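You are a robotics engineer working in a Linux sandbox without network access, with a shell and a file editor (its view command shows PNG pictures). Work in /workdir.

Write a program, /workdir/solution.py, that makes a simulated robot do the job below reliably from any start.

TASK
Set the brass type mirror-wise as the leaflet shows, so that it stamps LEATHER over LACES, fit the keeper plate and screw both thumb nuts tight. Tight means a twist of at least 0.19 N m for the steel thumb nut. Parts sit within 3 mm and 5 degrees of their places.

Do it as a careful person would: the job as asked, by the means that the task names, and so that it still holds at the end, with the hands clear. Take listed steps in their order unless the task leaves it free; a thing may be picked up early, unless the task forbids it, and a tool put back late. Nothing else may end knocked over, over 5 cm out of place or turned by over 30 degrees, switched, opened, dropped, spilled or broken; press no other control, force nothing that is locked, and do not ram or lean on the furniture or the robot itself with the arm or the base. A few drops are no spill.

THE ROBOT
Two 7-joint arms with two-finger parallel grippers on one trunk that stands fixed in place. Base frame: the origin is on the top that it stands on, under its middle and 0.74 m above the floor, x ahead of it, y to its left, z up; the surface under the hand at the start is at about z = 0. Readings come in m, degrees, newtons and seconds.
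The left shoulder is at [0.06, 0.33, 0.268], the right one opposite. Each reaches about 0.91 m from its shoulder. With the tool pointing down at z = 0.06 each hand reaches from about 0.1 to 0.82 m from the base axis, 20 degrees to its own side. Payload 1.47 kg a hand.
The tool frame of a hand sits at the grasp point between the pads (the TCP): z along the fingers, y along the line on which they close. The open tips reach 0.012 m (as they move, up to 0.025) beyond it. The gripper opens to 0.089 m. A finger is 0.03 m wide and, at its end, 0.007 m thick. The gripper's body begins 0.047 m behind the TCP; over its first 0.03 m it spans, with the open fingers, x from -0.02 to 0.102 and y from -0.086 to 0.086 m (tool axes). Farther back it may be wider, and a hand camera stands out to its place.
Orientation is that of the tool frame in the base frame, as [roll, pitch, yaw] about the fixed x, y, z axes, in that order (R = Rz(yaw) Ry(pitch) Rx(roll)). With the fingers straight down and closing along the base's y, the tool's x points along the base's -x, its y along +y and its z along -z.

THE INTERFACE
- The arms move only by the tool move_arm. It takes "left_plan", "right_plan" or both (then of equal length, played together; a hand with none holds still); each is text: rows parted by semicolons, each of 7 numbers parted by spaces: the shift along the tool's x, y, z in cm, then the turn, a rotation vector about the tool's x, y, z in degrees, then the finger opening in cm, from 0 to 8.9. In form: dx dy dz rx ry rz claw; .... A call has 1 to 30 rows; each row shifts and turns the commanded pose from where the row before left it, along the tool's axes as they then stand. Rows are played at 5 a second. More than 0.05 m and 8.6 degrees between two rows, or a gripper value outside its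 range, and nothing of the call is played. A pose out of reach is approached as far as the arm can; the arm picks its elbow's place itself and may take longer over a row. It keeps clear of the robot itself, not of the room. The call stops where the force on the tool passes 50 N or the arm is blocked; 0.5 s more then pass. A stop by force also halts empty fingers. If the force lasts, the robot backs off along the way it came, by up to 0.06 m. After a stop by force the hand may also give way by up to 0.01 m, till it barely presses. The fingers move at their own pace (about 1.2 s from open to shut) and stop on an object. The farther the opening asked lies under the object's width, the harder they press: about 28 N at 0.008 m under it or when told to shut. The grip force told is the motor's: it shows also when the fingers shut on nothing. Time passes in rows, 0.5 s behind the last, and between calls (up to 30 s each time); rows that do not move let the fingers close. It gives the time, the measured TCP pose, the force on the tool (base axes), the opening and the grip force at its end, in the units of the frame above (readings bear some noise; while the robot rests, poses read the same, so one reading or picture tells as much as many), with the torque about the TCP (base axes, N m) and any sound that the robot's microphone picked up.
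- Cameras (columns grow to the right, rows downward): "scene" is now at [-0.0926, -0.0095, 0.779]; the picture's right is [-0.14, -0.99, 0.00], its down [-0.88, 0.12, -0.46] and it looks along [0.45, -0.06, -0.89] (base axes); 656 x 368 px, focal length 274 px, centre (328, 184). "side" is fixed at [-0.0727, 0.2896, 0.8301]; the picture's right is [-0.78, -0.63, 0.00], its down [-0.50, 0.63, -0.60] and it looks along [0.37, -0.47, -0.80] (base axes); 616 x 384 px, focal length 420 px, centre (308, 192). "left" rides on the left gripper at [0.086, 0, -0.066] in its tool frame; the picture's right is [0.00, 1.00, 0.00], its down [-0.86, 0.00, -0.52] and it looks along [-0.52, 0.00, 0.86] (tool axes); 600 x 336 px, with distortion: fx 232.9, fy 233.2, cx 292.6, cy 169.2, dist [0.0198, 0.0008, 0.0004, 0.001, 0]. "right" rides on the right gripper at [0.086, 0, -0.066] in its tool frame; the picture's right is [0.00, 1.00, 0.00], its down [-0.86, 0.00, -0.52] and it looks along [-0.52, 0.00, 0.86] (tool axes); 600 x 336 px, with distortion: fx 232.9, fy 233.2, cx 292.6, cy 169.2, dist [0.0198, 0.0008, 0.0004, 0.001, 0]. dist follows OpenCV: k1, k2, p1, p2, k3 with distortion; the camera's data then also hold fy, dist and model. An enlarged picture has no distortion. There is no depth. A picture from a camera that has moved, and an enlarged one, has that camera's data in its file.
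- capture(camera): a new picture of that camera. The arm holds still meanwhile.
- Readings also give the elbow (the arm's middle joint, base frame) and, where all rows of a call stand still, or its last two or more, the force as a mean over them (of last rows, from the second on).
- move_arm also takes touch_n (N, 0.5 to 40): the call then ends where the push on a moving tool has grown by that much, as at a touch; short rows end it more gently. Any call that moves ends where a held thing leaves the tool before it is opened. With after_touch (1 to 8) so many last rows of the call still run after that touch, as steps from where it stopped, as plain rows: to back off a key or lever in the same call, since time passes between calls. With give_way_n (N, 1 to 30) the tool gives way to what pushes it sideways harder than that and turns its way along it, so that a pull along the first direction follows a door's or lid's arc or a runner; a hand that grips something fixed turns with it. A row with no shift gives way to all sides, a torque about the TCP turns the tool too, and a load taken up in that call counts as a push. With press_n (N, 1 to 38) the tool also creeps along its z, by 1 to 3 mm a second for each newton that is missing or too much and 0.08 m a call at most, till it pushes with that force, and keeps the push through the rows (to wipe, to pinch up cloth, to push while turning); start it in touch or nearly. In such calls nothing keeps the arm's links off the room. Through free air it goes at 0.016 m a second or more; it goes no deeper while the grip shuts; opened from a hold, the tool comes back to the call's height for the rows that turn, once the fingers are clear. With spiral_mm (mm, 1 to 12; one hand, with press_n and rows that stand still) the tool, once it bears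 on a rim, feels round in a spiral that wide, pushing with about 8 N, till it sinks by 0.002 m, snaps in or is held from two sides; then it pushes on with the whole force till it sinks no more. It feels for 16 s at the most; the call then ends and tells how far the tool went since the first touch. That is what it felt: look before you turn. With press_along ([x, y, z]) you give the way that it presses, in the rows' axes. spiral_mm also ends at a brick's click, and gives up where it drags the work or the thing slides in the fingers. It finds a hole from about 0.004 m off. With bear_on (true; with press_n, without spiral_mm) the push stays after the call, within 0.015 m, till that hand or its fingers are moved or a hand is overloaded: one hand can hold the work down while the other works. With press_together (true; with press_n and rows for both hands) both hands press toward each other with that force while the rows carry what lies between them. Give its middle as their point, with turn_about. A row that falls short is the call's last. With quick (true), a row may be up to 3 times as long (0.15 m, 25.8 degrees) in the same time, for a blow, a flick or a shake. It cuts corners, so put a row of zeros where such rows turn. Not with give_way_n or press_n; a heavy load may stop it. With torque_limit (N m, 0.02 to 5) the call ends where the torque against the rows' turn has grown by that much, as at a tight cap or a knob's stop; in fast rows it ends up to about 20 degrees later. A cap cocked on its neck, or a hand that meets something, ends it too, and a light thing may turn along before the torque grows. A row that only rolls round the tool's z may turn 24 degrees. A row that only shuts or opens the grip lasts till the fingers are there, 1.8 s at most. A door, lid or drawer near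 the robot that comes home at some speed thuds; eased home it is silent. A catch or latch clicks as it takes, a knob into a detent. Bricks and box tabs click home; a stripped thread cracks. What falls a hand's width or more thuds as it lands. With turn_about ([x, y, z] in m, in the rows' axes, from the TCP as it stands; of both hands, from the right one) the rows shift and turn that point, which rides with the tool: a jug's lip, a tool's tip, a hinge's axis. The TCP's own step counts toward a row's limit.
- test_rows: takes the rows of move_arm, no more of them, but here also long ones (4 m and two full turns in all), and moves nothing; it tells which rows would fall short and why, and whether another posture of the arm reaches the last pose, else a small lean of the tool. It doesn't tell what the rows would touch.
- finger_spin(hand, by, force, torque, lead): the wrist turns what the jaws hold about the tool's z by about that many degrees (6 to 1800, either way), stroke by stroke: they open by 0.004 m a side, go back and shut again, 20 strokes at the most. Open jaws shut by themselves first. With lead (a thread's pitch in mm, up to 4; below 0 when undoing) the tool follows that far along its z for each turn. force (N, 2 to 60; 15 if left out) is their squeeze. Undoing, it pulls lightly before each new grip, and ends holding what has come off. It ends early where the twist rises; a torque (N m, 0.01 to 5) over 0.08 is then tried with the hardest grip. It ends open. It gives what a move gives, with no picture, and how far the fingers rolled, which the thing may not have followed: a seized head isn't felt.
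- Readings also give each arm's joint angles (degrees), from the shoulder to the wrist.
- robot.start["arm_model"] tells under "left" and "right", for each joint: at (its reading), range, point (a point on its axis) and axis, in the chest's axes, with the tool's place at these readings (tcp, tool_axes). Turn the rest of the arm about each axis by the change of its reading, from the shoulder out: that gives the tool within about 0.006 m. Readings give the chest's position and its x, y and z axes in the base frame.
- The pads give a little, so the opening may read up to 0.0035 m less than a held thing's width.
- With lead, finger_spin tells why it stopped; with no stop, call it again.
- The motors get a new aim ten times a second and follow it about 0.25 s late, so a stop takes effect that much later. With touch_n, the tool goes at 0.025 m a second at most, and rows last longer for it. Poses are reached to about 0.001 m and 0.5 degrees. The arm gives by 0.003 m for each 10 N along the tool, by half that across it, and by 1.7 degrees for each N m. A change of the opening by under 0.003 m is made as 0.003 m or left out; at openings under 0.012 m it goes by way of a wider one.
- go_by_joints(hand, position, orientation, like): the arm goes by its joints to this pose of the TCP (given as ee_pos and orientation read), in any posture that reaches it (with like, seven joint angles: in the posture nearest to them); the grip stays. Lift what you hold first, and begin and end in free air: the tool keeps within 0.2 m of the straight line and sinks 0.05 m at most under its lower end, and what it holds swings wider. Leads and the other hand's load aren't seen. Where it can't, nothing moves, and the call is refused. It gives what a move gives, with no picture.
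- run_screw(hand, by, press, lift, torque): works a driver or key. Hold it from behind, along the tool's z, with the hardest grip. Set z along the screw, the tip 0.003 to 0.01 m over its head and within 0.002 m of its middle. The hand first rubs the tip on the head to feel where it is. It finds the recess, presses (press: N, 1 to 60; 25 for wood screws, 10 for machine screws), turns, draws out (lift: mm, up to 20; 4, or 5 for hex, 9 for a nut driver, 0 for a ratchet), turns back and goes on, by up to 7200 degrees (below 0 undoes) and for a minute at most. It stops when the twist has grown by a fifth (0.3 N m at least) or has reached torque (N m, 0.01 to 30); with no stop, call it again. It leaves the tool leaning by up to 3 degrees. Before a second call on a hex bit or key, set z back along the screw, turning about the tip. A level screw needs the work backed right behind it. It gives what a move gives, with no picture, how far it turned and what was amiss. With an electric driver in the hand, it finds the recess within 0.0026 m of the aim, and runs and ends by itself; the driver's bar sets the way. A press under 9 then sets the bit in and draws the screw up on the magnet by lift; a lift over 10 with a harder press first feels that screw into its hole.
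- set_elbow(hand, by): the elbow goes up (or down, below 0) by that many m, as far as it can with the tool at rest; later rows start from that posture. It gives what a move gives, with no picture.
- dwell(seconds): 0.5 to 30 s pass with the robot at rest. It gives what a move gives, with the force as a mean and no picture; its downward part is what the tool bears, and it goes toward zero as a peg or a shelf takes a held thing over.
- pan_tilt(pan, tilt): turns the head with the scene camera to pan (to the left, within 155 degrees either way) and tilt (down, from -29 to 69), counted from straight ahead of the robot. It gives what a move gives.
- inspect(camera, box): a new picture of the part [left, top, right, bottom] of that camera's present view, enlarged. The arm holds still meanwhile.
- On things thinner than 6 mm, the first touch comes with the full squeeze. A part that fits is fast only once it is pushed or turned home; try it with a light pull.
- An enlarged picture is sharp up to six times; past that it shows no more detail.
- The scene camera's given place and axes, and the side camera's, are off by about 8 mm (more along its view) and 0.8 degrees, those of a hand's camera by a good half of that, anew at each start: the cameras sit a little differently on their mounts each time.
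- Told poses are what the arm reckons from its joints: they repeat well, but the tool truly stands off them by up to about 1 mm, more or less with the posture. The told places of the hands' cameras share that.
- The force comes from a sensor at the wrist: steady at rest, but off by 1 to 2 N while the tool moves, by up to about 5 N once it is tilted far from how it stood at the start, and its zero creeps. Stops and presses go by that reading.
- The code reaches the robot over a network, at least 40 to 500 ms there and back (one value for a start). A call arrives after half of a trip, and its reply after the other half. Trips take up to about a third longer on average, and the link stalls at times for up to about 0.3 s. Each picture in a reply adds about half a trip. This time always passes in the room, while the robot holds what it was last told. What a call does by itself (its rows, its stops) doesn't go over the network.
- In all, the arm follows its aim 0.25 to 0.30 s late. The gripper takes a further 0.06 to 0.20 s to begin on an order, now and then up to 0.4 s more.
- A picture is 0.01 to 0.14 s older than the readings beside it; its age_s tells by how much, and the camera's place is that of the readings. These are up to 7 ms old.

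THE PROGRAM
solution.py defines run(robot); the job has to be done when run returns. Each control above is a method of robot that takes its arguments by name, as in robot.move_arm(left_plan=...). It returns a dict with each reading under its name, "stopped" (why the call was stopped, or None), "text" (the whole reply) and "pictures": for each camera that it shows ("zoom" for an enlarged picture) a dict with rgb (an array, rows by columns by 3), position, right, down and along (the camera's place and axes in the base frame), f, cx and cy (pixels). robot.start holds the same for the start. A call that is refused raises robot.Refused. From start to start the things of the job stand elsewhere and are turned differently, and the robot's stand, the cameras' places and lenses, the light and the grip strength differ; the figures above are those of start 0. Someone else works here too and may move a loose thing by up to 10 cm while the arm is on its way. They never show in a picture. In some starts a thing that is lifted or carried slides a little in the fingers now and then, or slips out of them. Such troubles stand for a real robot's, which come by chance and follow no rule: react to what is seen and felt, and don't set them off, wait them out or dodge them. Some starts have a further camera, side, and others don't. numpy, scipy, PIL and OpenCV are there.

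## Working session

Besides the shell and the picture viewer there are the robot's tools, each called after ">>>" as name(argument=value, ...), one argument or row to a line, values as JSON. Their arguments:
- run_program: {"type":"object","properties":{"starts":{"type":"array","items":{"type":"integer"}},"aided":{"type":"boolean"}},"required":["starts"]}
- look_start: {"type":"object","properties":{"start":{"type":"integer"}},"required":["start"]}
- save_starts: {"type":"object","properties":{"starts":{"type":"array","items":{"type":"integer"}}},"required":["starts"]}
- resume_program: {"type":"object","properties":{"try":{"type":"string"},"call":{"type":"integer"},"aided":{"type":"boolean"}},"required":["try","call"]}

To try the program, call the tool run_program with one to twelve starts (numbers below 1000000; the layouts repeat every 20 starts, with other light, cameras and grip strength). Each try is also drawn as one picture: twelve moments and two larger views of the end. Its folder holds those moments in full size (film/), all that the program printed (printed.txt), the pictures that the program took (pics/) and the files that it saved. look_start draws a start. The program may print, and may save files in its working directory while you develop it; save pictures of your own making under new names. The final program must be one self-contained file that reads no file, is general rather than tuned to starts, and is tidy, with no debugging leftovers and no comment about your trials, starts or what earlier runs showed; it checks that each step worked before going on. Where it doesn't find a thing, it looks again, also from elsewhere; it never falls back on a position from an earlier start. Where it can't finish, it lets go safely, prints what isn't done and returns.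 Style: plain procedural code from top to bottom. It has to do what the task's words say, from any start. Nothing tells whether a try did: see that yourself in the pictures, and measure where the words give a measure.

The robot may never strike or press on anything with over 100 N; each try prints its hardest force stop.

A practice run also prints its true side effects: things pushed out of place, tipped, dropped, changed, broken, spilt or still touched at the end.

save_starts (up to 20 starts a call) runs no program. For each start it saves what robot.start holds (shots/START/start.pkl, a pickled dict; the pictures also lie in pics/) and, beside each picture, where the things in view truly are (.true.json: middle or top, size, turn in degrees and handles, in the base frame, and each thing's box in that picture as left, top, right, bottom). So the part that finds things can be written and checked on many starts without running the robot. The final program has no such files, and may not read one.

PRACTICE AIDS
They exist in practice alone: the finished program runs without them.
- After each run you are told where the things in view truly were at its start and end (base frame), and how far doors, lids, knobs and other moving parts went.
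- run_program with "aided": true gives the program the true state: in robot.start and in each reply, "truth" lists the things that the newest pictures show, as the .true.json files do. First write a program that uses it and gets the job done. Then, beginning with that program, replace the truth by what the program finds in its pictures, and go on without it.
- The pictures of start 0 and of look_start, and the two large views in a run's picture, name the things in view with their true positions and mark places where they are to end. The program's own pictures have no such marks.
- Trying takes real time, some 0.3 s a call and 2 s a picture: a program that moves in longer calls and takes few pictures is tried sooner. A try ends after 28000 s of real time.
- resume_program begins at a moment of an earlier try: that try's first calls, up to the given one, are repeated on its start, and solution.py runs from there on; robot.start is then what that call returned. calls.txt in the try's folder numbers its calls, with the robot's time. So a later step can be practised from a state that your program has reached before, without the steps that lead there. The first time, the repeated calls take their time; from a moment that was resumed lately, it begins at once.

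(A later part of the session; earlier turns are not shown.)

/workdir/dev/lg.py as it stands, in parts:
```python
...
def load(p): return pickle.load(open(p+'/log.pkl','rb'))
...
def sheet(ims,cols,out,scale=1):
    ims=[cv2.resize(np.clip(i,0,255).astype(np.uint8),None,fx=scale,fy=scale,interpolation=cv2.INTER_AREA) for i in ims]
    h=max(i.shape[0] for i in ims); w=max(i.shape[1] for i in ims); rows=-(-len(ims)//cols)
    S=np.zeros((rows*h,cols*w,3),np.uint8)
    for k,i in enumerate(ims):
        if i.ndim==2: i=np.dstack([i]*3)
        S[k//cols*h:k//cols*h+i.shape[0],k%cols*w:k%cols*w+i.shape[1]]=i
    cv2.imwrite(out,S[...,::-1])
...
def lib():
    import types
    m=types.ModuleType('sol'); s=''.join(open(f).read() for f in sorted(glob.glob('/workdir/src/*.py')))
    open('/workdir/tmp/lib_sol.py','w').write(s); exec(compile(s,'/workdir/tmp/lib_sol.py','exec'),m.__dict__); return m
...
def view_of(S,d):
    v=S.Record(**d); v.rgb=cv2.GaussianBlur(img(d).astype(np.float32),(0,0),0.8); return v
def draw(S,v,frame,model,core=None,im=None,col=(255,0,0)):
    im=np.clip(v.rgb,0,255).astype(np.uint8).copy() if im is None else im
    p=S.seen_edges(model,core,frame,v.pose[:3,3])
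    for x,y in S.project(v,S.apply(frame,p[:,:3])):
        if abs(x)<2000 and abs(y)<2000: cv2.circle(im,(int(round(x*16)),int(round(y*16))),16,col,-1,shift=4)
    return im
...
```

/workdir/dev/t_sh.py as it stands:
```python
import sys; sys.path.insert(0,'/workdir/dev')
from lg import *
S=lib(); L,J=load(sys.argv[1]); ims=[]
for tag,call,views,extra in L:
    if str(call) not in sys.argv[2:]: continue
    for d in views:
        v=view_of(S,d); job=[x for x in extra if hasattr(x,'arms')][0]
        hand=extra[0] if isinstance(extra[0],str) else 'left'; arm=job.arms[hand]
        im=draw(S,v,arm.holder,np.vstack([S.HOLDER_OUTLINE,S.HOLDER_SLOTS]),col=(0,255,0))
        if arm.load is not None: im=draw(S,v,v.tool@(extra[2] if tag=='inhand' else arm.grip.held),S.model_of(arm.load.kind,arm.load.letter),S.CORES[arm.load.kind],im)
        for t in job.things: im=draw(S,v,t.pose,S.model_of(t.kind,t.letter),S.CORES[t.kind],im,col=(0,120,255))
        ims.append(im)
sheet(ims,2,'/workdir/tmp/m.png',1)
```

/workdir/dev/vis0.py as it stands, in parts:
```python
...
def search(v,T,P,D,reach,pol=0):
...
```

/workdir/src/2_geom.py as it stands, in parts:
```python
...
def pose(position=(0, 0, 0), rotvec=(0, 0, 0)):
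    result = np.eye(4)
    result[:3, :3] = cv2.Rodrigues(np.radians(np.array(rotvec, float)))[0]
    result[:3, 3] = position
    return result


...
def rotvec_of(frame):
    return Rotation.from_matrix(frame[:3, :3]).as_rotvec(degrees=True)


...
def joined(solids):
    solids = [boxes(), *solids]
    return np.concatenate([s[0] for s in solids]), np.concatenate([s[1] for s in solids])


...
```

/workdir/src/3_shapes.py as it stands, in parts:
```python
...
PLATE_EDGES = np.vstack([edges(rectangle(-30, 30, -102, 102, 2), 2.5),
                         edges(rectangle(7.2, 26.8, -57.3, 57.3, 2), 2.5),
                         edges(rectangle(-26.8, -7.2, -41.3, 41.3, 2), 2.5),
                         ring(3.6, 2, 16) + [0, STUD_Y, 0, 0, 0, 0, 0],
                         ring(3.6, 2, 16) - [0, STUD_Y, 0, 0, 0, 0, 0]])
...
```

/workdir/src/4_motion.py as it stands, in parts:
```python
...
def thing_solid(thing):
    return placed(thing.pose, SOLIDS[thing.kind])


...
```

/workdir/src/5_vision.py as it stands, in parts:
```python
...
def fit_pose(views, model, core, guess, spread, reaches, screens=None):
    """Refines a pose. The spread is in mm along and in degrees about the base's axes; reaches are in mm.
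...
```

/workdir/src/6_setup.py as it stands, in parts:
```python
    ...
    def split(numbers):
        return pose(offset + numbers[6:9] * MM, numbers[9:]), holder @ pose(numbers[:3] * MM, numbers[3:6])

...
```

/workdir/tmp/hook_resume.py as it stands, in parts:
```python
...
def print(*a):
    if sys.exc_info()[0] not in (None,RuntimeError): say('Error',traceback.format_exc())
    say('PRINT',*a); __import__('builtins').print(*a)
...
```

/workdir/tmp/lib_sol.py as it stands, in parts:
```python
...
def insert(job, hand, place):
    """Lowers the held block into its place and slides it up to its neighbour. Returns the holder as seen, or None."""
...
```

```bash
cd /workdir && cat > tmp/t_pl3.py <<'EOF'
import sys,re,time; sys.path.insert(0,'dev')
from lg import *
S=lib(); np.set_printoptions(precision=1,suppress=True,linewidth=200)
ims=[]
for r,c,g in (('024_start35',7,(.3098,-.100,.0336)),('023_start35',1207,(.3095,-.108,.0335))):
    L,_=load('runs/'+r)
    for tag,call,views,extra in L:
        if tag=='look' and call==c:
            vs=[view_of(S,d) for d in views]; sc=S.joined([S.thing_solid(t) for t in extra[1].things])
            f,s=S.fit_pose(vs,S.PLATE_EDGES,None,S.pose(g,(0,-38.5,0)),(3,3,3,3,3,2),(2,2,1.5),sc); print(f[:3,3]*1000,S.rotvec_of(f),s)
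            ims+=[draw(S,v,f,S.PLATE_EDGES[::2]) for v in vs]
sheet(ims,2,'tmp/m.png',1)
EOF
python3 tmp/t_pl3.py; grep -n -A16 "letter 1 of LACES" runs/023_start23/log.txt | head -18 | cut -c1-190
```

```text
[ 309.8 -100.1   33.7] [  0.1 -38.6   0.4] 0.8294930875576036
[ 309.6 -108.1   33.8] [ -0.2 -38.2   0.1] 0.8558246828143022
261:1469.2 c1053work_on letter 1 of LACES
262-1469.2 c1053  rearrange block None [457.4 180.9  24.5] tilt101 yaw-164.9 s1.19
263-1469.2 c1053    pick block None [457.4 180.9  24.5] tilt101 yaw-164.9 s1.19 | left w16 open25 tilt30 cost5.6 held [-4.   0.  28.1]
264-1497.9 c1072        move left {'touch_n': 10} err [ 0.   1.  -0.3] F [0.3 1.2 0. ] w15.9 
265-1499.2 c1073    = pick True w15.9
266-1499.2 c1073    put_down left
267-1505.6 c1077      in hand True shift [-0.3  0.6  0. ] rot [ 0.1  1.1 -0.1] sup 0.73 TRUE-EST [ 0.5 -0.6 -1.2]
268-1509.9 c1079        move left {'touch_n': 4} err [-0.3 -0.1  6.6] F [ 0.  -0.4  0.3] w15.9 TOUCH
269-1522.0 c1091      = examine [443.1 240.6] -> block L [439.9 239.6  26.2] tilt0 yaw-177.0 s1.16
270:1522.0 c1091work_on letter 1 of LACES
271-1522.0 c1091  pick block L [439.9 239.6  26.2] tilt0 yaw-177.0 s1.16 | left w18 open27 tilt0 cost0.5 held [ 0.   0.  23.1]
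272-1538.9 c1101      move left {'touch_n': 10} err [0.3 0.6 0.2] F [-0.5  0.8 -0.8] w18.1 
273-1540.2 c1102  = pick True w18.1
274-1548.2 c1108  in hand True shift [0.1 1.  0.6] rot [ 0.  -0.3  0.1] sup 0.83 TRUE-EST [ 0.  -0.   0.9]
275-1548.2 c1109  = sight_holder [-0.2 -0.   0. ] [-0. -0. -0.] sup 0.80 TRUE-EST [ 0.7 -2.2 -1. ]
276-1556.2 c1114    move left {'touch_n': 8} err [ 0.3 -0.1  9.8] F [ 0.9  0.2 -0.2] w18.1 TOUCH
277-1574.3 c1115    move left {'press_n': 6, 'spiral_mm': 3} err [-0.4  0.5 -7.8] F [0.9 2.5 5.3] w18.1 
278-1576.5 c1117    move left {'touch_n': 3} err [ 0.2  5.5 -0.5] F [0.1 0.5 0.2] w18.1 TOUCH
```

View /workdir/tmp/m.png

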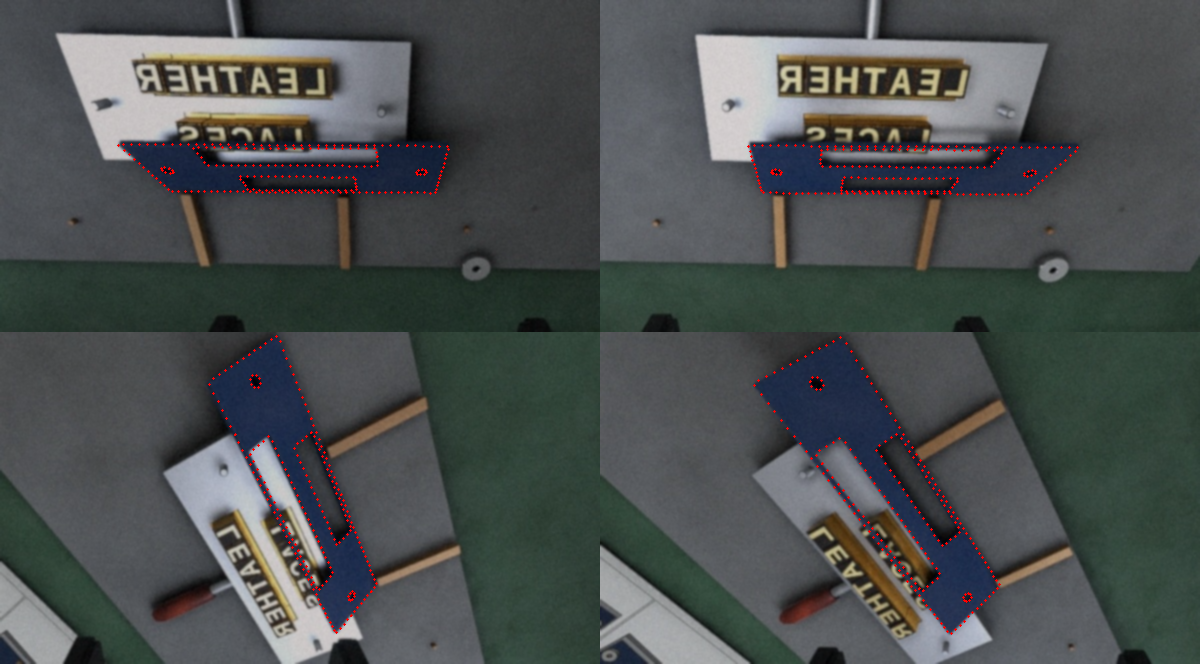

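```bash
cd /workdir && cat > dev/t_ins.py <<'EOF'
import re,sys,glob,numpy as np
np.set_printoptions(precision=1,suppress=True)
for r in sorted(sum([glob.glob(p) for p in sys.argv[1:]],[])):
    L=open(r+'/log.txt').read().split('\n'); print(r)
    for i,l in enumerate(L):
        if '= sight_holder' in l and 'TRUE-EST' in l and 'TRUE-EST' in L[i-1] and 'in hand' in L[i-1]:
            v=lambda s:np.array(s.split('TRUE-EST')[1].strip(' []').split(),float)
            pk=[x for x in L[max(0,i-8):i] if 'pick ' in x and '|' in x]
            nxt=L[i+1:i+4]; sp=[x for x in nxt if 'spiral' in x]
            m=re.search(r'err (\[.*?\]) F (\[.*?\])',nxt[0]); s=[x for x in L[i+1:i+8] if ' sits ' in x]
            print('  ',l[7:13],(pk[-1].split('pick ')[1][:7]+pk[-1].split('|')[1][:22]) if pk else '','rel',(v(L[i-1])-v(l))[:2],'sup',L[i-1].split('sup')[1][:5],l.split('sup')[1][:5],'err',m and m[1],'SPIRAL '+sp[0].split('err')[1][:18] if sp else '')
EOF
python3 dev/t_ins.py 'runs/023*' | cut -c1-150
```

```text
runs/023_start23
   c270   block L left w18 open27 tilt0 rel [ 0.4 -0.5] sup  0.84  1.00 err [-0.3 -0.8  6.7] SPIRAL  [-4.8  0.4 -0.3] 
   c453   block L right w18 open27 tilt rel [ 0.4 -0.9] sup  0.84  1.00 err None 
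   c491   block L right w18 open27 tilt rel [-0.5 -0.9] sup  0.77  1.00 err [-0.3 -0.  11.9] SPIRAL  [ 1.3  0.  -8.5] 
   c595   block E right w18 open27 tilt rel [-0.3  0.9] sup  0.82  0.99 err [1.1 0.1 2.5] 
   c679   block A right w18 open27 tilt rel [0.6 0.1] sup  0.87  1.00 err [0.  0.1 2.4] 
   c954   block T right w18 open27 tilt rel [0.2 1. ] sup  0.87  1.00 err [0.5 0.6 2.7] 
   c984   block H right w18 open27 tilt rel [0.5 0.6] sup  0.79  0.97 err [0.2 0.4 2.3] 
   c1013  block E right w18 open27 tilt rel [0.1 1.1] sup  0.86  1.00 err [0.4 0.6 9.8] SPIRAL  [-0.2 -4.  -8. ] 
   c1042  block R right w18 open27 tilt rel [-0.4  1.1] sup  0.77  1.00 err [ 0.8  2.2 -0.2] SPIRAL  [ 1.6 -0.9 -8.1] 
   c1109  block L left w18 open27 tilt0 rel [-0.7  2.2] sup  0.83  0.80 err [ 0.3 -0.1  9.8] SPIRAL  [-0.4  0.5 -7.8] 
   c1216  block L left w18 open27 tilt0 rel [ 0.2 -0.2] sup  0.77  1.00 err [-0.4 -0.2  2.4] 
   c1245  block A left w18 open27 tilt0 rel [ 1.  -0.8] sup  0.87  1.00 err [-0.6 -0.9  2.8] 
   c1303  block C left w18 open27 tilt0 rel [0.1 0.3] sup  0.76  0.97 err [ 0.9 -0.6  2.7] 
   c1410  block E left w18 open27 tilt0 rel [ 0.9 -0.2] sup  0.80  0.97 err [ 1.1 -0.6  2.8] 
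   c1437  block S left w18 open27 tilt0 rel [0.2 0.8] sup  0.81  0.98 err [ 0.2  1.7 -0.5] 
   c1532  plate N left w60 open69 tilt3 rel [ 0.1 -0.2] sup  0.76  0.97 err [-0.1 -1.1  2.6] 
   c1586  nut Non left w25 open34 tilt0 rel [ 0.2 -0.6] sup  0.96  0.97 err [-0.5  0.6  8.9] SPIRAL  [ 0.9 -2.5 -3.8] 
   c1680  nut Non left w25 open34 tilt0 rel [-0.9  0. ] sup  0.90  1.00 err [ 0.4 -1.1  6.4] 
runs/023_start35
   c250   block L right w18 open27 tilt rel [0.6 0.6] sup  0.91  1.00 err [-0.8 -0.4  2.6] 
   c280   block E right w18 open27 tilt rel [ 0.4 -0.1] sup  0.88  0.97 err [ 0.2  0.5 10.5] SPIRAL  [-2.1 -0.9 -8.2] 
   c310   block A right w18 open27 tilt rel [ 1.  -0.3] sup  0.93  1.00 err [-0.2  0.3  2.5] 
   c608   block T left w18 open27 tilt1 rel [ 0.4 -1. ] sup  0.82  1.00 err [1.2 0.6 2.7] 
   c797   block H left w18 open27 tilt0 rel [ 0.3 -0.8] sup  0.79  0.97 err [ 0.3 -0.6  2.4] 
   c835   block E right w18 open27 tilt rel [ 1.  -0.1] sup  0.90  0.97 err [-0.5 -0.1  2.7] 
   c864   block R right w18 open27 tilt rel [-0.2  0.8] sup  0.78  1.00 err [ 0.7  1.7 -0.1] 
   c893   block L right w18 open27 tilt rel [ 0.6 -0.6] sup  0.81  1.00 err [-0.2  0.3  2.7] 
   c937   block A right w18 open27 tilt rel [ 0.4 -1.2] sup  0.89  1.00 err [-0.6  1.1  2.5] 
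   c966   block C right w18 open27 tilt rel [0.4 0. ] sup  0.87  0.96 err [ 0.6  0.6 10.6] SPIRAL  [-2.1 -0.9 -8.3] 
   c1052  block E right w18 open27 tilt rel [0.7 0.2] sup  0.86  0.96 err [ 0.3  0.4 11. ] SPIRAL  [-2.4 -2.8 -8.3] 
   c1079  block S right w18 open27 tilt rel [ 1.2 -0.9] sup  0.89  0.99 err [0.  4.5 2.2] 
runs/023_start36
   c418   block L left w18 open27 tilt0 rel [-0.5 -0.3] sup  0.86  1.00 err [0.5 0.3 2.7] 
   c447   block E left w18 open27 tilt0 rel [0. 1.] sup  0.88  0.97 err [0.5 0.3 2.6] 
   c476   block A left w18 open27 tilt0 rel [-0.2  0.2] sup  0.88  0.98 err [ 0.8 -0.2  2.3] 
   c507   block T left w18 open27 tilt0 rel [-0.3  1. ] sup  0.86  0.98 err [0.4 0.4 2.2] 
```

```bash
cd /workdir && grep -n -A30 "c255 \|c25[0-9] .*work_on" runs/023_start23/log.txt | head -34 | cut -c1-230; grep -n -B3 -A10 "c1079" runs/023_start35/log.txt | cut -c1-170 | head -14; python3 dev/t_sh.py runs/023_start23 269 270
```

```text
20: 311.3 c251 work_on letter 1 of LEATHER
21- 311.3 c251   pick block L [512.6  62.8  12.2] tilt0 yaw-164.4 s1.14 | left w18 open27 tilt0 cost1.1 held [ 8.  -0.  23.1]
22- 334.5 c263       move left {'touch_n': 10} err [0.6 0.7 0.3] F [ 1.1  0.5 -0.4] w18.1 
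23- 335.9 c264   = pick True w18.1
24- 341.7 c269   in hand True shift [-0.  1. -0.] rot [-0.  -0.2  0.1] sup 0.84 TRUE-EST [ 0.7 -1.3  0.1]
25- 341.7 c270   = sight_holder [ 0.3  0.  -0. ] [ 0.  -0.   0.1] sup 1.00 TRUE-EST [ 0.3 -0.8 -1. ]
26- 350.1 c275     move left {'touch_n': 8} err [-0.3 -0.8  6.7] F [0.3 1.3 1.1] w18.1 TOUCH
27- 358.1 c276     move left {'press_n': 6, 'spiral_mm': 3} err [-4.8  0.4 -0.3] F [0.5 0.7 1.2] w18.1 stopped in row 3 (left hand): it sank and bears again, or is held from two sides; the commanded pose is now th
28- 360.4 c279   in hand True shift [-0.2  0.   3.8] rot [-0.3 -0.3  0.1] sup 0.84 TRUE-EST [ 1.  -1.6 -0.3]
29- 360.4 c280   = sight_holder None
30- 360.4 c280   = insert FAILED
31- 360.4 c280   put_down left
32- 363.2 c282     in hand True shift [ 0.  0. -0.] rot [-0.  0. -0.] sup 0.83 TRUE-EST [ 1.1 -0.6 -0.2]
33- 368.6 c284       move left {'touch_n': 4} err [-0.1  0.1  3.9] F [0.6 0.4 1. ] w18.1 TOUCH
34- 381.4 c296     = examine [ 414.1 -134.5] -> block L [ 414.1 -133.7   26.2] tilt0 yaw-90.2 s1.14
35- 381.4 c296   review_type 
36- 390.1 c304     = track_holder [-2.9 -0.7  0. ] [ 0.   0.  -1.3]
37- 390.1 c304   = review_type True
38- 390.1 c304 work_on letter 1 of LEATHER
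39- 390.1 c304   pick block L [ 414.1 -133.7   26.2] tilt0 yaw-90.2 s1.14 | left w18 open27 tilt0 cost0.2 held [-0.  -0.  23.1]
40- 407.1 c315       move left {'touch_n': 10} err [ 0.1 -0.2  1.4] F [ 0.6  0.7 -0.6] w18.1 
41- 408.5 c316       move left {} err [-0.  -0.7  1.1] F [0.  0.5 0.2] w8.9 stopped in row 3 (left hand): the held thing left the tool; the commanded pose is now the measured one
42- 408.5 c316     LOST block [ 414.4 -133.9   66.7]
43- 408.5 c316   = pick False w8.9
44- 418.9 c326 = examine [ 414.4 -133.9] -> block None [ 425.1 -142.7   22. ] tilt90 yaw-41.1 s1.19
45- 418.9 c326 work_on letter 1 of LEATHER
46- 418.9 c326   pick block L [324.5 328.7  12.2] tilt0 yaw-117.3 s1.17 | left w18 open27 tilt0 cost2.3 held [14.   0.  23.1]
47- 441.1 c339       move left {'touch_n': 10} err [1.  0.1 0.2] F [ 0.3  0.3 -0.3] w18.1 
48- 442.4 c340   = pick True w18.1
49- 450.1 c346   FAULT drop block u 1.00 [ 25.4 -35.1  57.9]
50- 454.0 c349   = cross it left the tool
270-1589.2 c1072      move right {'touch_n': 10} err [ 0.  -0.3  0.8] F [-0.4 -0.8 -0.8] w18.0 
271-1590.6 c1073  = pick True w18.0
272-1599.4 c1078  in hand True shift [-0.1 -0.3 -0. ] rot [ 0.3 -1.  -0.6] sup 0.89 TRUE-EST [ 0.3 -0.2 -0. ]
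273:1599.4 c1079  = sight_holder [-0.3 -0.   0. ] [ 0. -0.  0.] sup 0.99 TRUE-EST [-0.9  0.7 -1.1]
274-1605.0 c1081    move right {'touch_n': 3} err [0.  4.5 2.2] F [-0.5  0.2 -0.6] w18.0 TOUCH
275-1611.9 c1085    move right {'touch_n': 8} err [-0.1  0.3  2.7] F [-1.8 -2.5  5.1] w18.0 
276-1615.9 c1089  sits True S S like 0.97 sup 1.00 [-1.8  0.1  0.1] [ 0.1  0.2 -0.5]
277-1615.9 c1089review_type 
278-1623.6 c1096  = track_holder [-0.  0.  0.] [-0.  0. -0.]
279-1635.1 c1105  sits False L None like 0.00 sup 1.00 [-0.9  0.1  0. ] [-0.  -0.1 -0.3]
280-1635.1 c1105  sits True E E like 0.98 sup 0.97 [-0.8  0.2 -0.1] [ 0.1  0.  -0. ]
281-1635.1 c1105  sits True A A like 0.98 sup 0.92 [-0.8  0.1 -0.1] [ 0.1 -0.   0. ]
282-1635.1 c1105  sits True T T like 0.98 sup 0.74 [-0.8  0.  -0.2] [-0.1  0.1  0.2]
283-1635.1 c1105  sits True H H like 0.98 sup 0.67 [-0.8  0.1 -0.2] [-0.   0.1  0.2]
```

View /workdir/tmp/m.png

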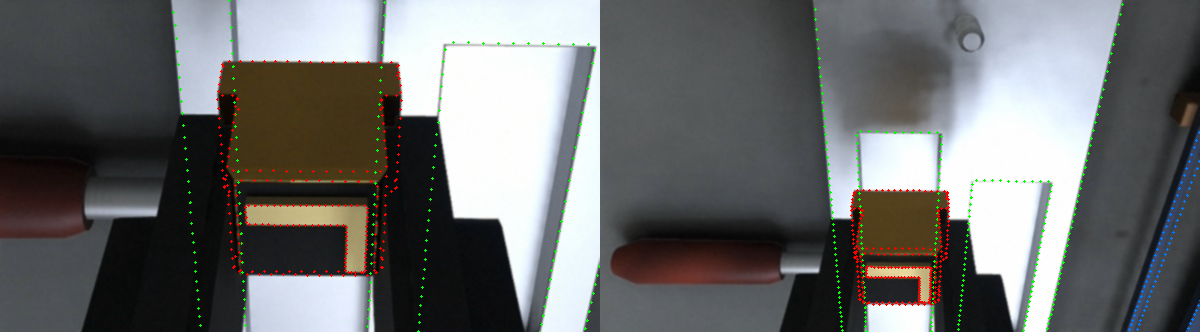

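```bash
cd /workdir && wc -l src/*.py && cat src/1_head.py src/2_geom.py src/3_shapes.py
```

```text
   39 src/1_head.py
  127 src/2_geom.py
  119 src/3_shapes.py
  198 src/4_motion.py
  208 src/5_vision.py
  118 src/6_setup.py
  239 src/7_things.py
  179 src/8_stock.py
  154 src/9_grips.py
  187 src/a_handle.py
  159 src/b_type.py
   75 src/c_plate.py
  137 src/d_nuts.py
   37 src/e_run.py
 1976 total
"""Sets brass type for LEATHER over LACES, fits the keeper plate and tightens both thumb nuts.

Poses are 4 x 4 matrices in the base frame; lengths are in metres and angles in degrees.
The holder's frame lies in the middle of its top face, with x toward its handle.
The bench's frame is where the holder's was when it was first seen.
A block's frame lies in its middle, with y toward the letter's head and z out of its face.
A nut's faces look alike, but its thread takes one way round only; its z is the way thought to belong on top.
"""
from operator import itemgetter
from types import SimpleNamespace as Record

import cv2
import numpy as np
from scipy.spatial.transform import Rotation

MM = 0.001
RATING, SUPPORT = itemgetter(0), itemgetter(1)  # of a rated option, and of a fitted pose
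HANDS = ("left", "right")
SIDE = {"left": 1, "right": -1}

BOARD_TOP = 14 * MM
HOLDER_TOP = 30 * MM
SLOT_DEPTH = 8 * MM
STUD_Y = 88 * MM
STUD_HEIGHT = 13 * MM
ROWS = (("LEATHER", 17 * MM, 57.2 * MM), ("LACES", -17 * MM, 41.1 * MM))  # word, x, half length
BLOCK_HALF = np.array([8, 11.5, 12.2]) * MM
PLATE_HALF = np.array([30, 102, 2]) * MM
NUT_HALF = np.array([12.5, 12.5, 5]) * MM
LEAFLET_LEAN = 32

TRAVEL_Z = 0.115
CLOSE_LOOKS = ((0.056, 0.09, 0.105), (0.016, 0, 0.105), (0.056, -0.09, 0.105))
WIDE_LOOKS = ((0.01, 0.06, 0.17), (0.01, -0.06, 0.17))
OPEN = 0.0885
SPINNING_OPENING = 0.033
NUT_TORQUE = 0.28


# ---------------------------------------------------------------- geometry

def pose(position=(0, 0, 0), rotvec=(0, 0, 0)):
    result = np.eye(4)
    result[:3, :3] = cv2.Rodrigues(np.radians(np.array(rotvec, float)))[0]
    result[:3, 3] = position
    return result


def turn(x=0, y=0, z=0):
    return pose(rotvec=(x, y, z))


def rotvec_of(frame):
    return Rotation.from_matrix(frame[:3, :3]).as_rotvec(degrees=True)


def inverse(frame):
    return np.linalg.inv(frame)


def apply(frame, points):
    return np.asarray(points) @ frame[:3, :3].T + frame[:3, 3]


def moved_to(frame, position):
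    result = frame.copy()
    result[:3, 3] = position
    return result


def raised(frame, height):
    return pose((0, 0, height)) @ frame


def unit(vector):
    return vector / np.maximum(np.linalg.norm(vector, axis=-1, keepdims=True), 1e-9)


def heading(vector):
    return np.degrees(np.arctan2(vector[1], vector[0]))


def wrap(angle):
    return (angle + 180) % 360 - 180


def slant(vector):
    """The angle between a unit vector and straight up."""
    return np.degrees(np.arccos(np.clip(vector[2], -1, 1)))


def apart(one, another):
    """The distance and the angle between two poses."""
    step = inverse(one) @ another
    return np.linalg.norm(step[:3, 3]), np.linalg.norm(rotvec_of(step))


def level(frame):
    """The frame turned by the least angle that points its z straight up."""
    axis = unit(np.cross(frame[:3, 2], [0, 0, 1]))
    return moved_to(pose(rotvec=axis * slant(frame[:3, 2])) @ frame, frame[:3, 3])


def tool_down(position, yaw, tilt=0):
    """A tool pose with the fingers down; a positive tilt raises the camera."""
    return pose(position) @ turn(z=yaw) @ turn(y=180) @ turn(y=tilt)


def boxes(*spans):
    """Boxes, as frames and half sizes, from (x0, x1, y0, y1, z0, z1) in mm."""
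    spans = np.array(spans, float).reshape(-1, 3, 2) * MM
    frames = np.tile(np.eye(4), (len(spans), 1, 1))
    frames[:, :3, 3] = spans.mean(axis=2)
    return frames, np.abs(spans[..., 1] - spans[..., 0]) / 2


def corners(solid):
    """For each box, its eight corners."""
    signs = np.array(list(np.ndindex(2, 2, 2))) * 2 - 1
    return np.array([apply(frame, signs * half) for frame, half in zip(*solid)])


def placed(frame, solid):
    return frame @ solid[0], solid[1]


def joined(solids):
    solids = [boxes(), *solids]
    return np.concatenate([s[0] for s in solids]), np.concatenate([s[1] for s in solids])


def clearance(frames, solid, obstacles, enough=0.02):
    """For each pose of a solid, its least gap to the obstacles, by separating axes."""
    moving = np.asarray(frames)[:, None] @ solid[0]
    offset = moving[:, :, None, :3, 3] - obstacles[0][:, :3, 3]
    outside = np.abs(np.einsum("nmoi,oij->nmoj", offset, obstacles[0][:, :3, :3])) - obstacles[1]
    rough = np.linalg.norm(np.maximum(outside, 0), axis=-1) - np.linalg.norm(solid[1], axis=1)[:, None]
    n, m, o = np.nonzero(rough < enough)
    axes = moving[n, m, :3, :3]
    r = axes.transpose(0, 2, 1) @ obstacles[0][o, :3, :3]
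    t = np.einsum("ki,kij->kj", -offset[n, m, o], axes)
    a, b, size = solid[1][m], obstacles[1][o], np.abs(r)
    gap = np.maximum((np.abs(t) - a - np.einsum("kij,kj->ki", size, b)).max(axis=1),
                     (np.abs(np.einsum("ki,kij->kj", t, r)) - b - np.einsum("ki,kij->kj", a, size)).max(axis=1))
    for i, j in np.ndindex(3, 3):
        i1, i2, j1, j2 = (i + 1) % 3, (i + 2) % 3, (j + 1) % 3, (j + 2) % 3
        along = (np.abs(t[:, i2] * r[:, i1, j] - t[:, i1] * r[:, i2, j])
                 - a[:, i1] * size[:, i2, j] - a[:, i2] * size[:, i1, j]
                 - b[:, j1] * size[:, i, j2] - b[:, j2] * size[:, i, j1])
        length = np.hypot(r[:, i1, j], r[:, i2, j])
        gap = np.where(length > 0.05, np.maximum(gap, along / np.maximum(length, 0.05)), gap)
    least = np.full(len(moving), enough)
    np.minimum.at(least, n, gap)
    return least


def hidden(points, eye, solid, shrink=0.0):
    """Tells for each point whether a box stands between it and the eye."""
    frames, halves = solid[0], solid[1] - shrink
    start = np.einsum("oi,oij->oj", eye - frames[:, :3, 3], frames[:, :3, :3])
    way = np.einsum("ni,oij->noj", points - eye, frames[:, :3, :3]) + 1e-12
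    one, other = (-halves - start) / way, (halves - start) / way
    enter, leave = np.minimum(one, other).max(axis=2), np.maximum(one, other).min(axis=2)
    return ((enter < leave) & (enter < 1) & (leave > 0)).any(axis=1)


# ---------------------------------------------------------------- shapes

def edges(corners, step, closed=True, sign=0):
    """Points along a line of corners given in mm, as rows of (point, direction, sign).

    The sign is 1 where the left of the line, seen from above, is the brighter side, else 0.
    """
    corners = np.array(corners, float)
    if closed:
        corners = np.vstack([corners, corners[:1]])
    rows = []
    for start, end in zip(corners, corners[1:]):
        count = max(1, round(np.linalg.norm(end - start) / step))
        for part in (np.arange(count) + 0.5) / count:
            rows.append([*(start + (end - start) * part) * MM, *unit(end - start), sign])
    return np.array(rows)


def rectangle(x0, x1, y0, y1, z):
    return [(x0, y0, z), (x1, y0, z), (x1, y1, z), (x0, y1, z)]


def ring(radius, z, count):
    angles = np.linspace(0, 2 * np.pi, count, endpoint=False)
    zero = np.zeros(count)
    return np.column_stack([radius * MM * np.cos(angles), radius * MM * np.sin(angles), zero + z * MM,
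                            -np.sin(angles), np.cos(angles), zero, zero])


def fingertip(opening):
    """How far the fingers reach past the TCP; their links swing them forward as they close."""
    return np.sqrt(0.055 ** 2 - (opening / 2 - 0.009) ** 2) - 0.0299


def finger_solid(opening):
    gap, tip = opening / 2 / MM, fingertip(opening) / MM
    spans = []
    for s in (-1, 1):
        spans += [(-15.5, 15.5, s * gap, s * (gap + 7), tip - 40, tip),
                  (-12, 12, s * gap, s * (gap + 13.5), tip - 40, tip - 6),
                  (-16, 16, s * gap, s * (gap + 34), tip - 72, tip - 40)]
    return boxes(*spans)


def hand_solid(opening):
    wide = max(62, opening / 2 / MM + 42)
    return joined([finger_solid(opening),
                   boxes((-21, 21, -wide, wide, -77, -47), (-40, 40, -wide, wide, -160, -77),
                         (20, 104, -25, 25, -125, -47), (-52, 52, -52, 52, -300, -160))])


HOLDER_OUTLINE = edges(rectangle(-37.8, 37.8, -104.8, 104.8, 0), 2.5, sign=1)
HOLDER_SLOTS = np.vstack([edges(rectangle(5, 29, -57.2, 57.2, 0), 2.5),
                          edges(rectangle(-29, -5, -41.1, 41.1, 0), 2.5)])
HOLDER_HANDLE = np.vstack([edges([(58, y, -8), (110, y, -8)], 2.5, closed=False) for y in (-7, 7)])
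BOARD_OUTLINE = edges(rectangle(-135, 145, -300, 300, -16), 8)
BOARD_SOLID = boxes((-135, 145, -300, 300, -30, -16))
HOLDER_SOLID = boxes((-38, 38, -105, 105, -16, -8), (-38, -29, -105, 105, -8, 0), (-5, 5, -105, 105, -8, 0),
                     (29, 38, -105, 105, -8, 0), (5, 29, 57, 105, -8, 0), (5, 29, -105, -57, -8, 0),
                     (-29, -5, 41, 105, -8, 0), (-29, -5, -105, -41, -8, 0), (38, 117, -8, 8, -16, 0),
                     (-3, 3, 85, 91, 0, 13), (-3, 3, -91, -85, 0, 13))
RESTS_SOLID = boxes((-134, -66, 55, 65, -16, -8), (-134, -66, -65, -55, -16, -8),
                    (-97.5, -92.5, 157.5, 162.5, -16, -11), (-97.5, -92.5, -162.5, -157.5, -16, -11))
TABLE_SOLID = boxes((-500, 1000, -1000, 1000, -100, 0))
ROBOT_SOLID = boxes((-60, 65, -60, 60, 0, 800), (-10, 130, 260, 400, 0, 330), (-10, 130, -400, -260, 0, 330))

ROOM_SOLID = boxes((-500, 600, 680, 900, 0, 900), (-500, 600, -900, -680, 0, 900), (390, 600, -900, 900, 0, 900),
                   (270, 600, 300, 900, 0, 900), (270, 600, -900, -300, 0, 900))  # the hands keep out of these

LEAFLET_FOOT = edges([(x, y, z) for x, y, z in ((37.5, 210, 60), (0, 210, 0), (0, -210, 0), (37.5, -210, 60))],
                     5, closed=False, sign=1)
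LEAFLET_SOLID = placed(turn(y=LEAFLET_LEAN), boxes((-1, 10, -213, 213, 0, 300)))

BLOCK_SOLID = boxes((-8, 8, -11.5, 11.5, -12.2, -4.4), (-8, 8, -9, 9, -4.4, 9.6), (-6.2, 6.2, -7, 7, 9.6, 12.2))
BLOCK_CORE = boxes((-8, 8, -11.5, 11.5, -11.4, -4.4), (-8, 8, -9, 9, -11.4, 9.6))
BLOCK_PANEL = rectangle(-7.45, 7.45, -7.95, 7.95, 10.6)
BLOCK_PROFILE = [(-11.5, -11.7), (11.5, -11.7), (11.5, -4.4), (9, -4.4), (9, 9.6), (-9, 9.6), (-9, -4.4),
                 (-11.5, -4.4)]
BLOCK_EDGES = np.vstack([edges([(x, y, z) for y, z in BLOCK_PROFILE], 1.5) for x in (-8, 8)]
                        + [edges([(-8, y, z), (8, y, z)], 1.5, closed=False) for y, z in BLOCK_PROFILE])

BRASS_AREA = 600 * MM ** 2  # about what a block shows
LETTER_OUTLINES = {  # the raised, mirrored letters as x,y in tenths of a mm; a bar parts off an inner outline
    "L": "53,68 23,68 23,-45 -53,-45 -53,-68 53,-68",
    "E": "-49,68 -49,45 25,45 25,12 -43,12 -43,-11 25,-11 25,-45 -53,-45 -53,-68 53,-68 53,68",
    "A": "-16,68 -61,-68 -35,-68 -23,-33 23,-33 35,-68 61,-68 16,68 | 0,45 17,-11 -17,-11",
    "T": "61,68 -61,68 -61,45 -15,45 -15,-68 15,-68 15,45 61,45",
    "H": "61,68 31,68 31,14 -31,14 -31,68 -61,68 -61,-68 -31,-68 -31,-10 31,-10 31,-68 61,-68",
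    "R": "-16,68 -28,65 -42,58 -49,51 -54,42 -56,32 -55,19 -52,10 -47,1 -38,-6 -27,-11 -62,-68 -30,-68 0,-16 32,-16 "
         "32,-68 61,-68 61,68 | -26,34 -20,42 -12,45 32,45 32,6 -6,6 -17,9 -23,14 -27,23",
    "C": "-14,68 -28,65 -42,57 -54,46 -60,31 -37,24 -27,38 -15,44 -2,46 10,44 18,40 27,29 32,15 32,-7 28,-25 18,-39 "
         "8,-44 -10,-45 -22,-41 -31,-34 -38,-20 -62,-30 -51,-49 -42,-57 -23,-66 -10,-68 15,-66 27,-62 38,-55 46,-48 "
         "53,-38 58,-25 61,-10 61,7 56,32 51,43 36,58 23,64 6,68",
    "S": "-19,67 -37,62 -50,52 -57,34 -29,31 -24,39 -16,45 -5,48 6,48 16,45 22,42 26,33 24,25 15,19 -34,7 -51,-3 "
         "-59,-13 -61,-26 -60,-37 -55,-49 -47,-57 -38,-62 -26,-66 -13,-68 5,-68 20,-66 33,-63 45,-57 57,-44 62,-31 "
         "34,-27 28,-36 18,-44 -6,-47 -17,-45 -25,-42 -31,-36 -32,-28 -29,-22 -21,-16 26,-4 44,5 52,14 55,25 55,39 "
         "50,50 38,60 16,67",
}
LETTERS = {letter: [np.array([(*map(int, point.split(",")), 122) for point in part.split()]) / 10
                    for part in text.split("|")] for letter, text in LETTER_OUTLINES.items()}
LETTER_EDGES = {letter: np.vstack([edges(part, 0.7, sign=1) for part in parts]) for letter, parts in LETTERS.items()}

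PLATE_SOLID = boxes((-30, 30, -102, 102, -2, 2))
PLATE_EDGES = np.vstack([edges(rectangle(-30, 30, -102, 102, 2), 2.5),
                         edges(rectangle(7.2, 26.8, -57.3, 57.3, 2), 2.5),
                         edges(rectangle(-26.8, -7.2, -41.3, 41.3, 2), 2.5),
                         ring(3.6, 2, 16) + [0, STUD_Y, 0, 0, 0, 0, 0],
                         ring(3.6, 2, 16) - [0, STUD_Y, 0, 0, 0, 0, 0]])

NUT_SOLID = joined([placed(turn(z=a), boxes((-12.3, 12.3, -3.3, 3.3, -5, 5))) for a in range(0, 180, 30)])
NUT_CORE = joined([placed(turn(z=a), boxes((-11.3, 11.3, -3, 3, -4.7, 4.7))) for a in range(0, 180, 30)])
NUT_EDGES = np.vstack([ring(11.7, 4.75, 48), ring(11.7, -4.75, 48), ring(3.45, 4.65, 24), ring(3.45, -4.65, 24)])

SOLIDS = {"block": BLOCK_SOLID, "nut": NUT_SOLID, "plate": PLATE_SOLID}
HULLS = {"block": boxes((-8, 8, -9, 9, -12.2, 12.2)), "nut": boxes((-12, 12, -12, 12, -5, 5)), "plate": PLATE_SOLID}
CORES = {"block": BLOCK_CORE, "nut": NUT_CORE, "plate": None}
COUNTS = {"block": 12, "nut": 2}
```

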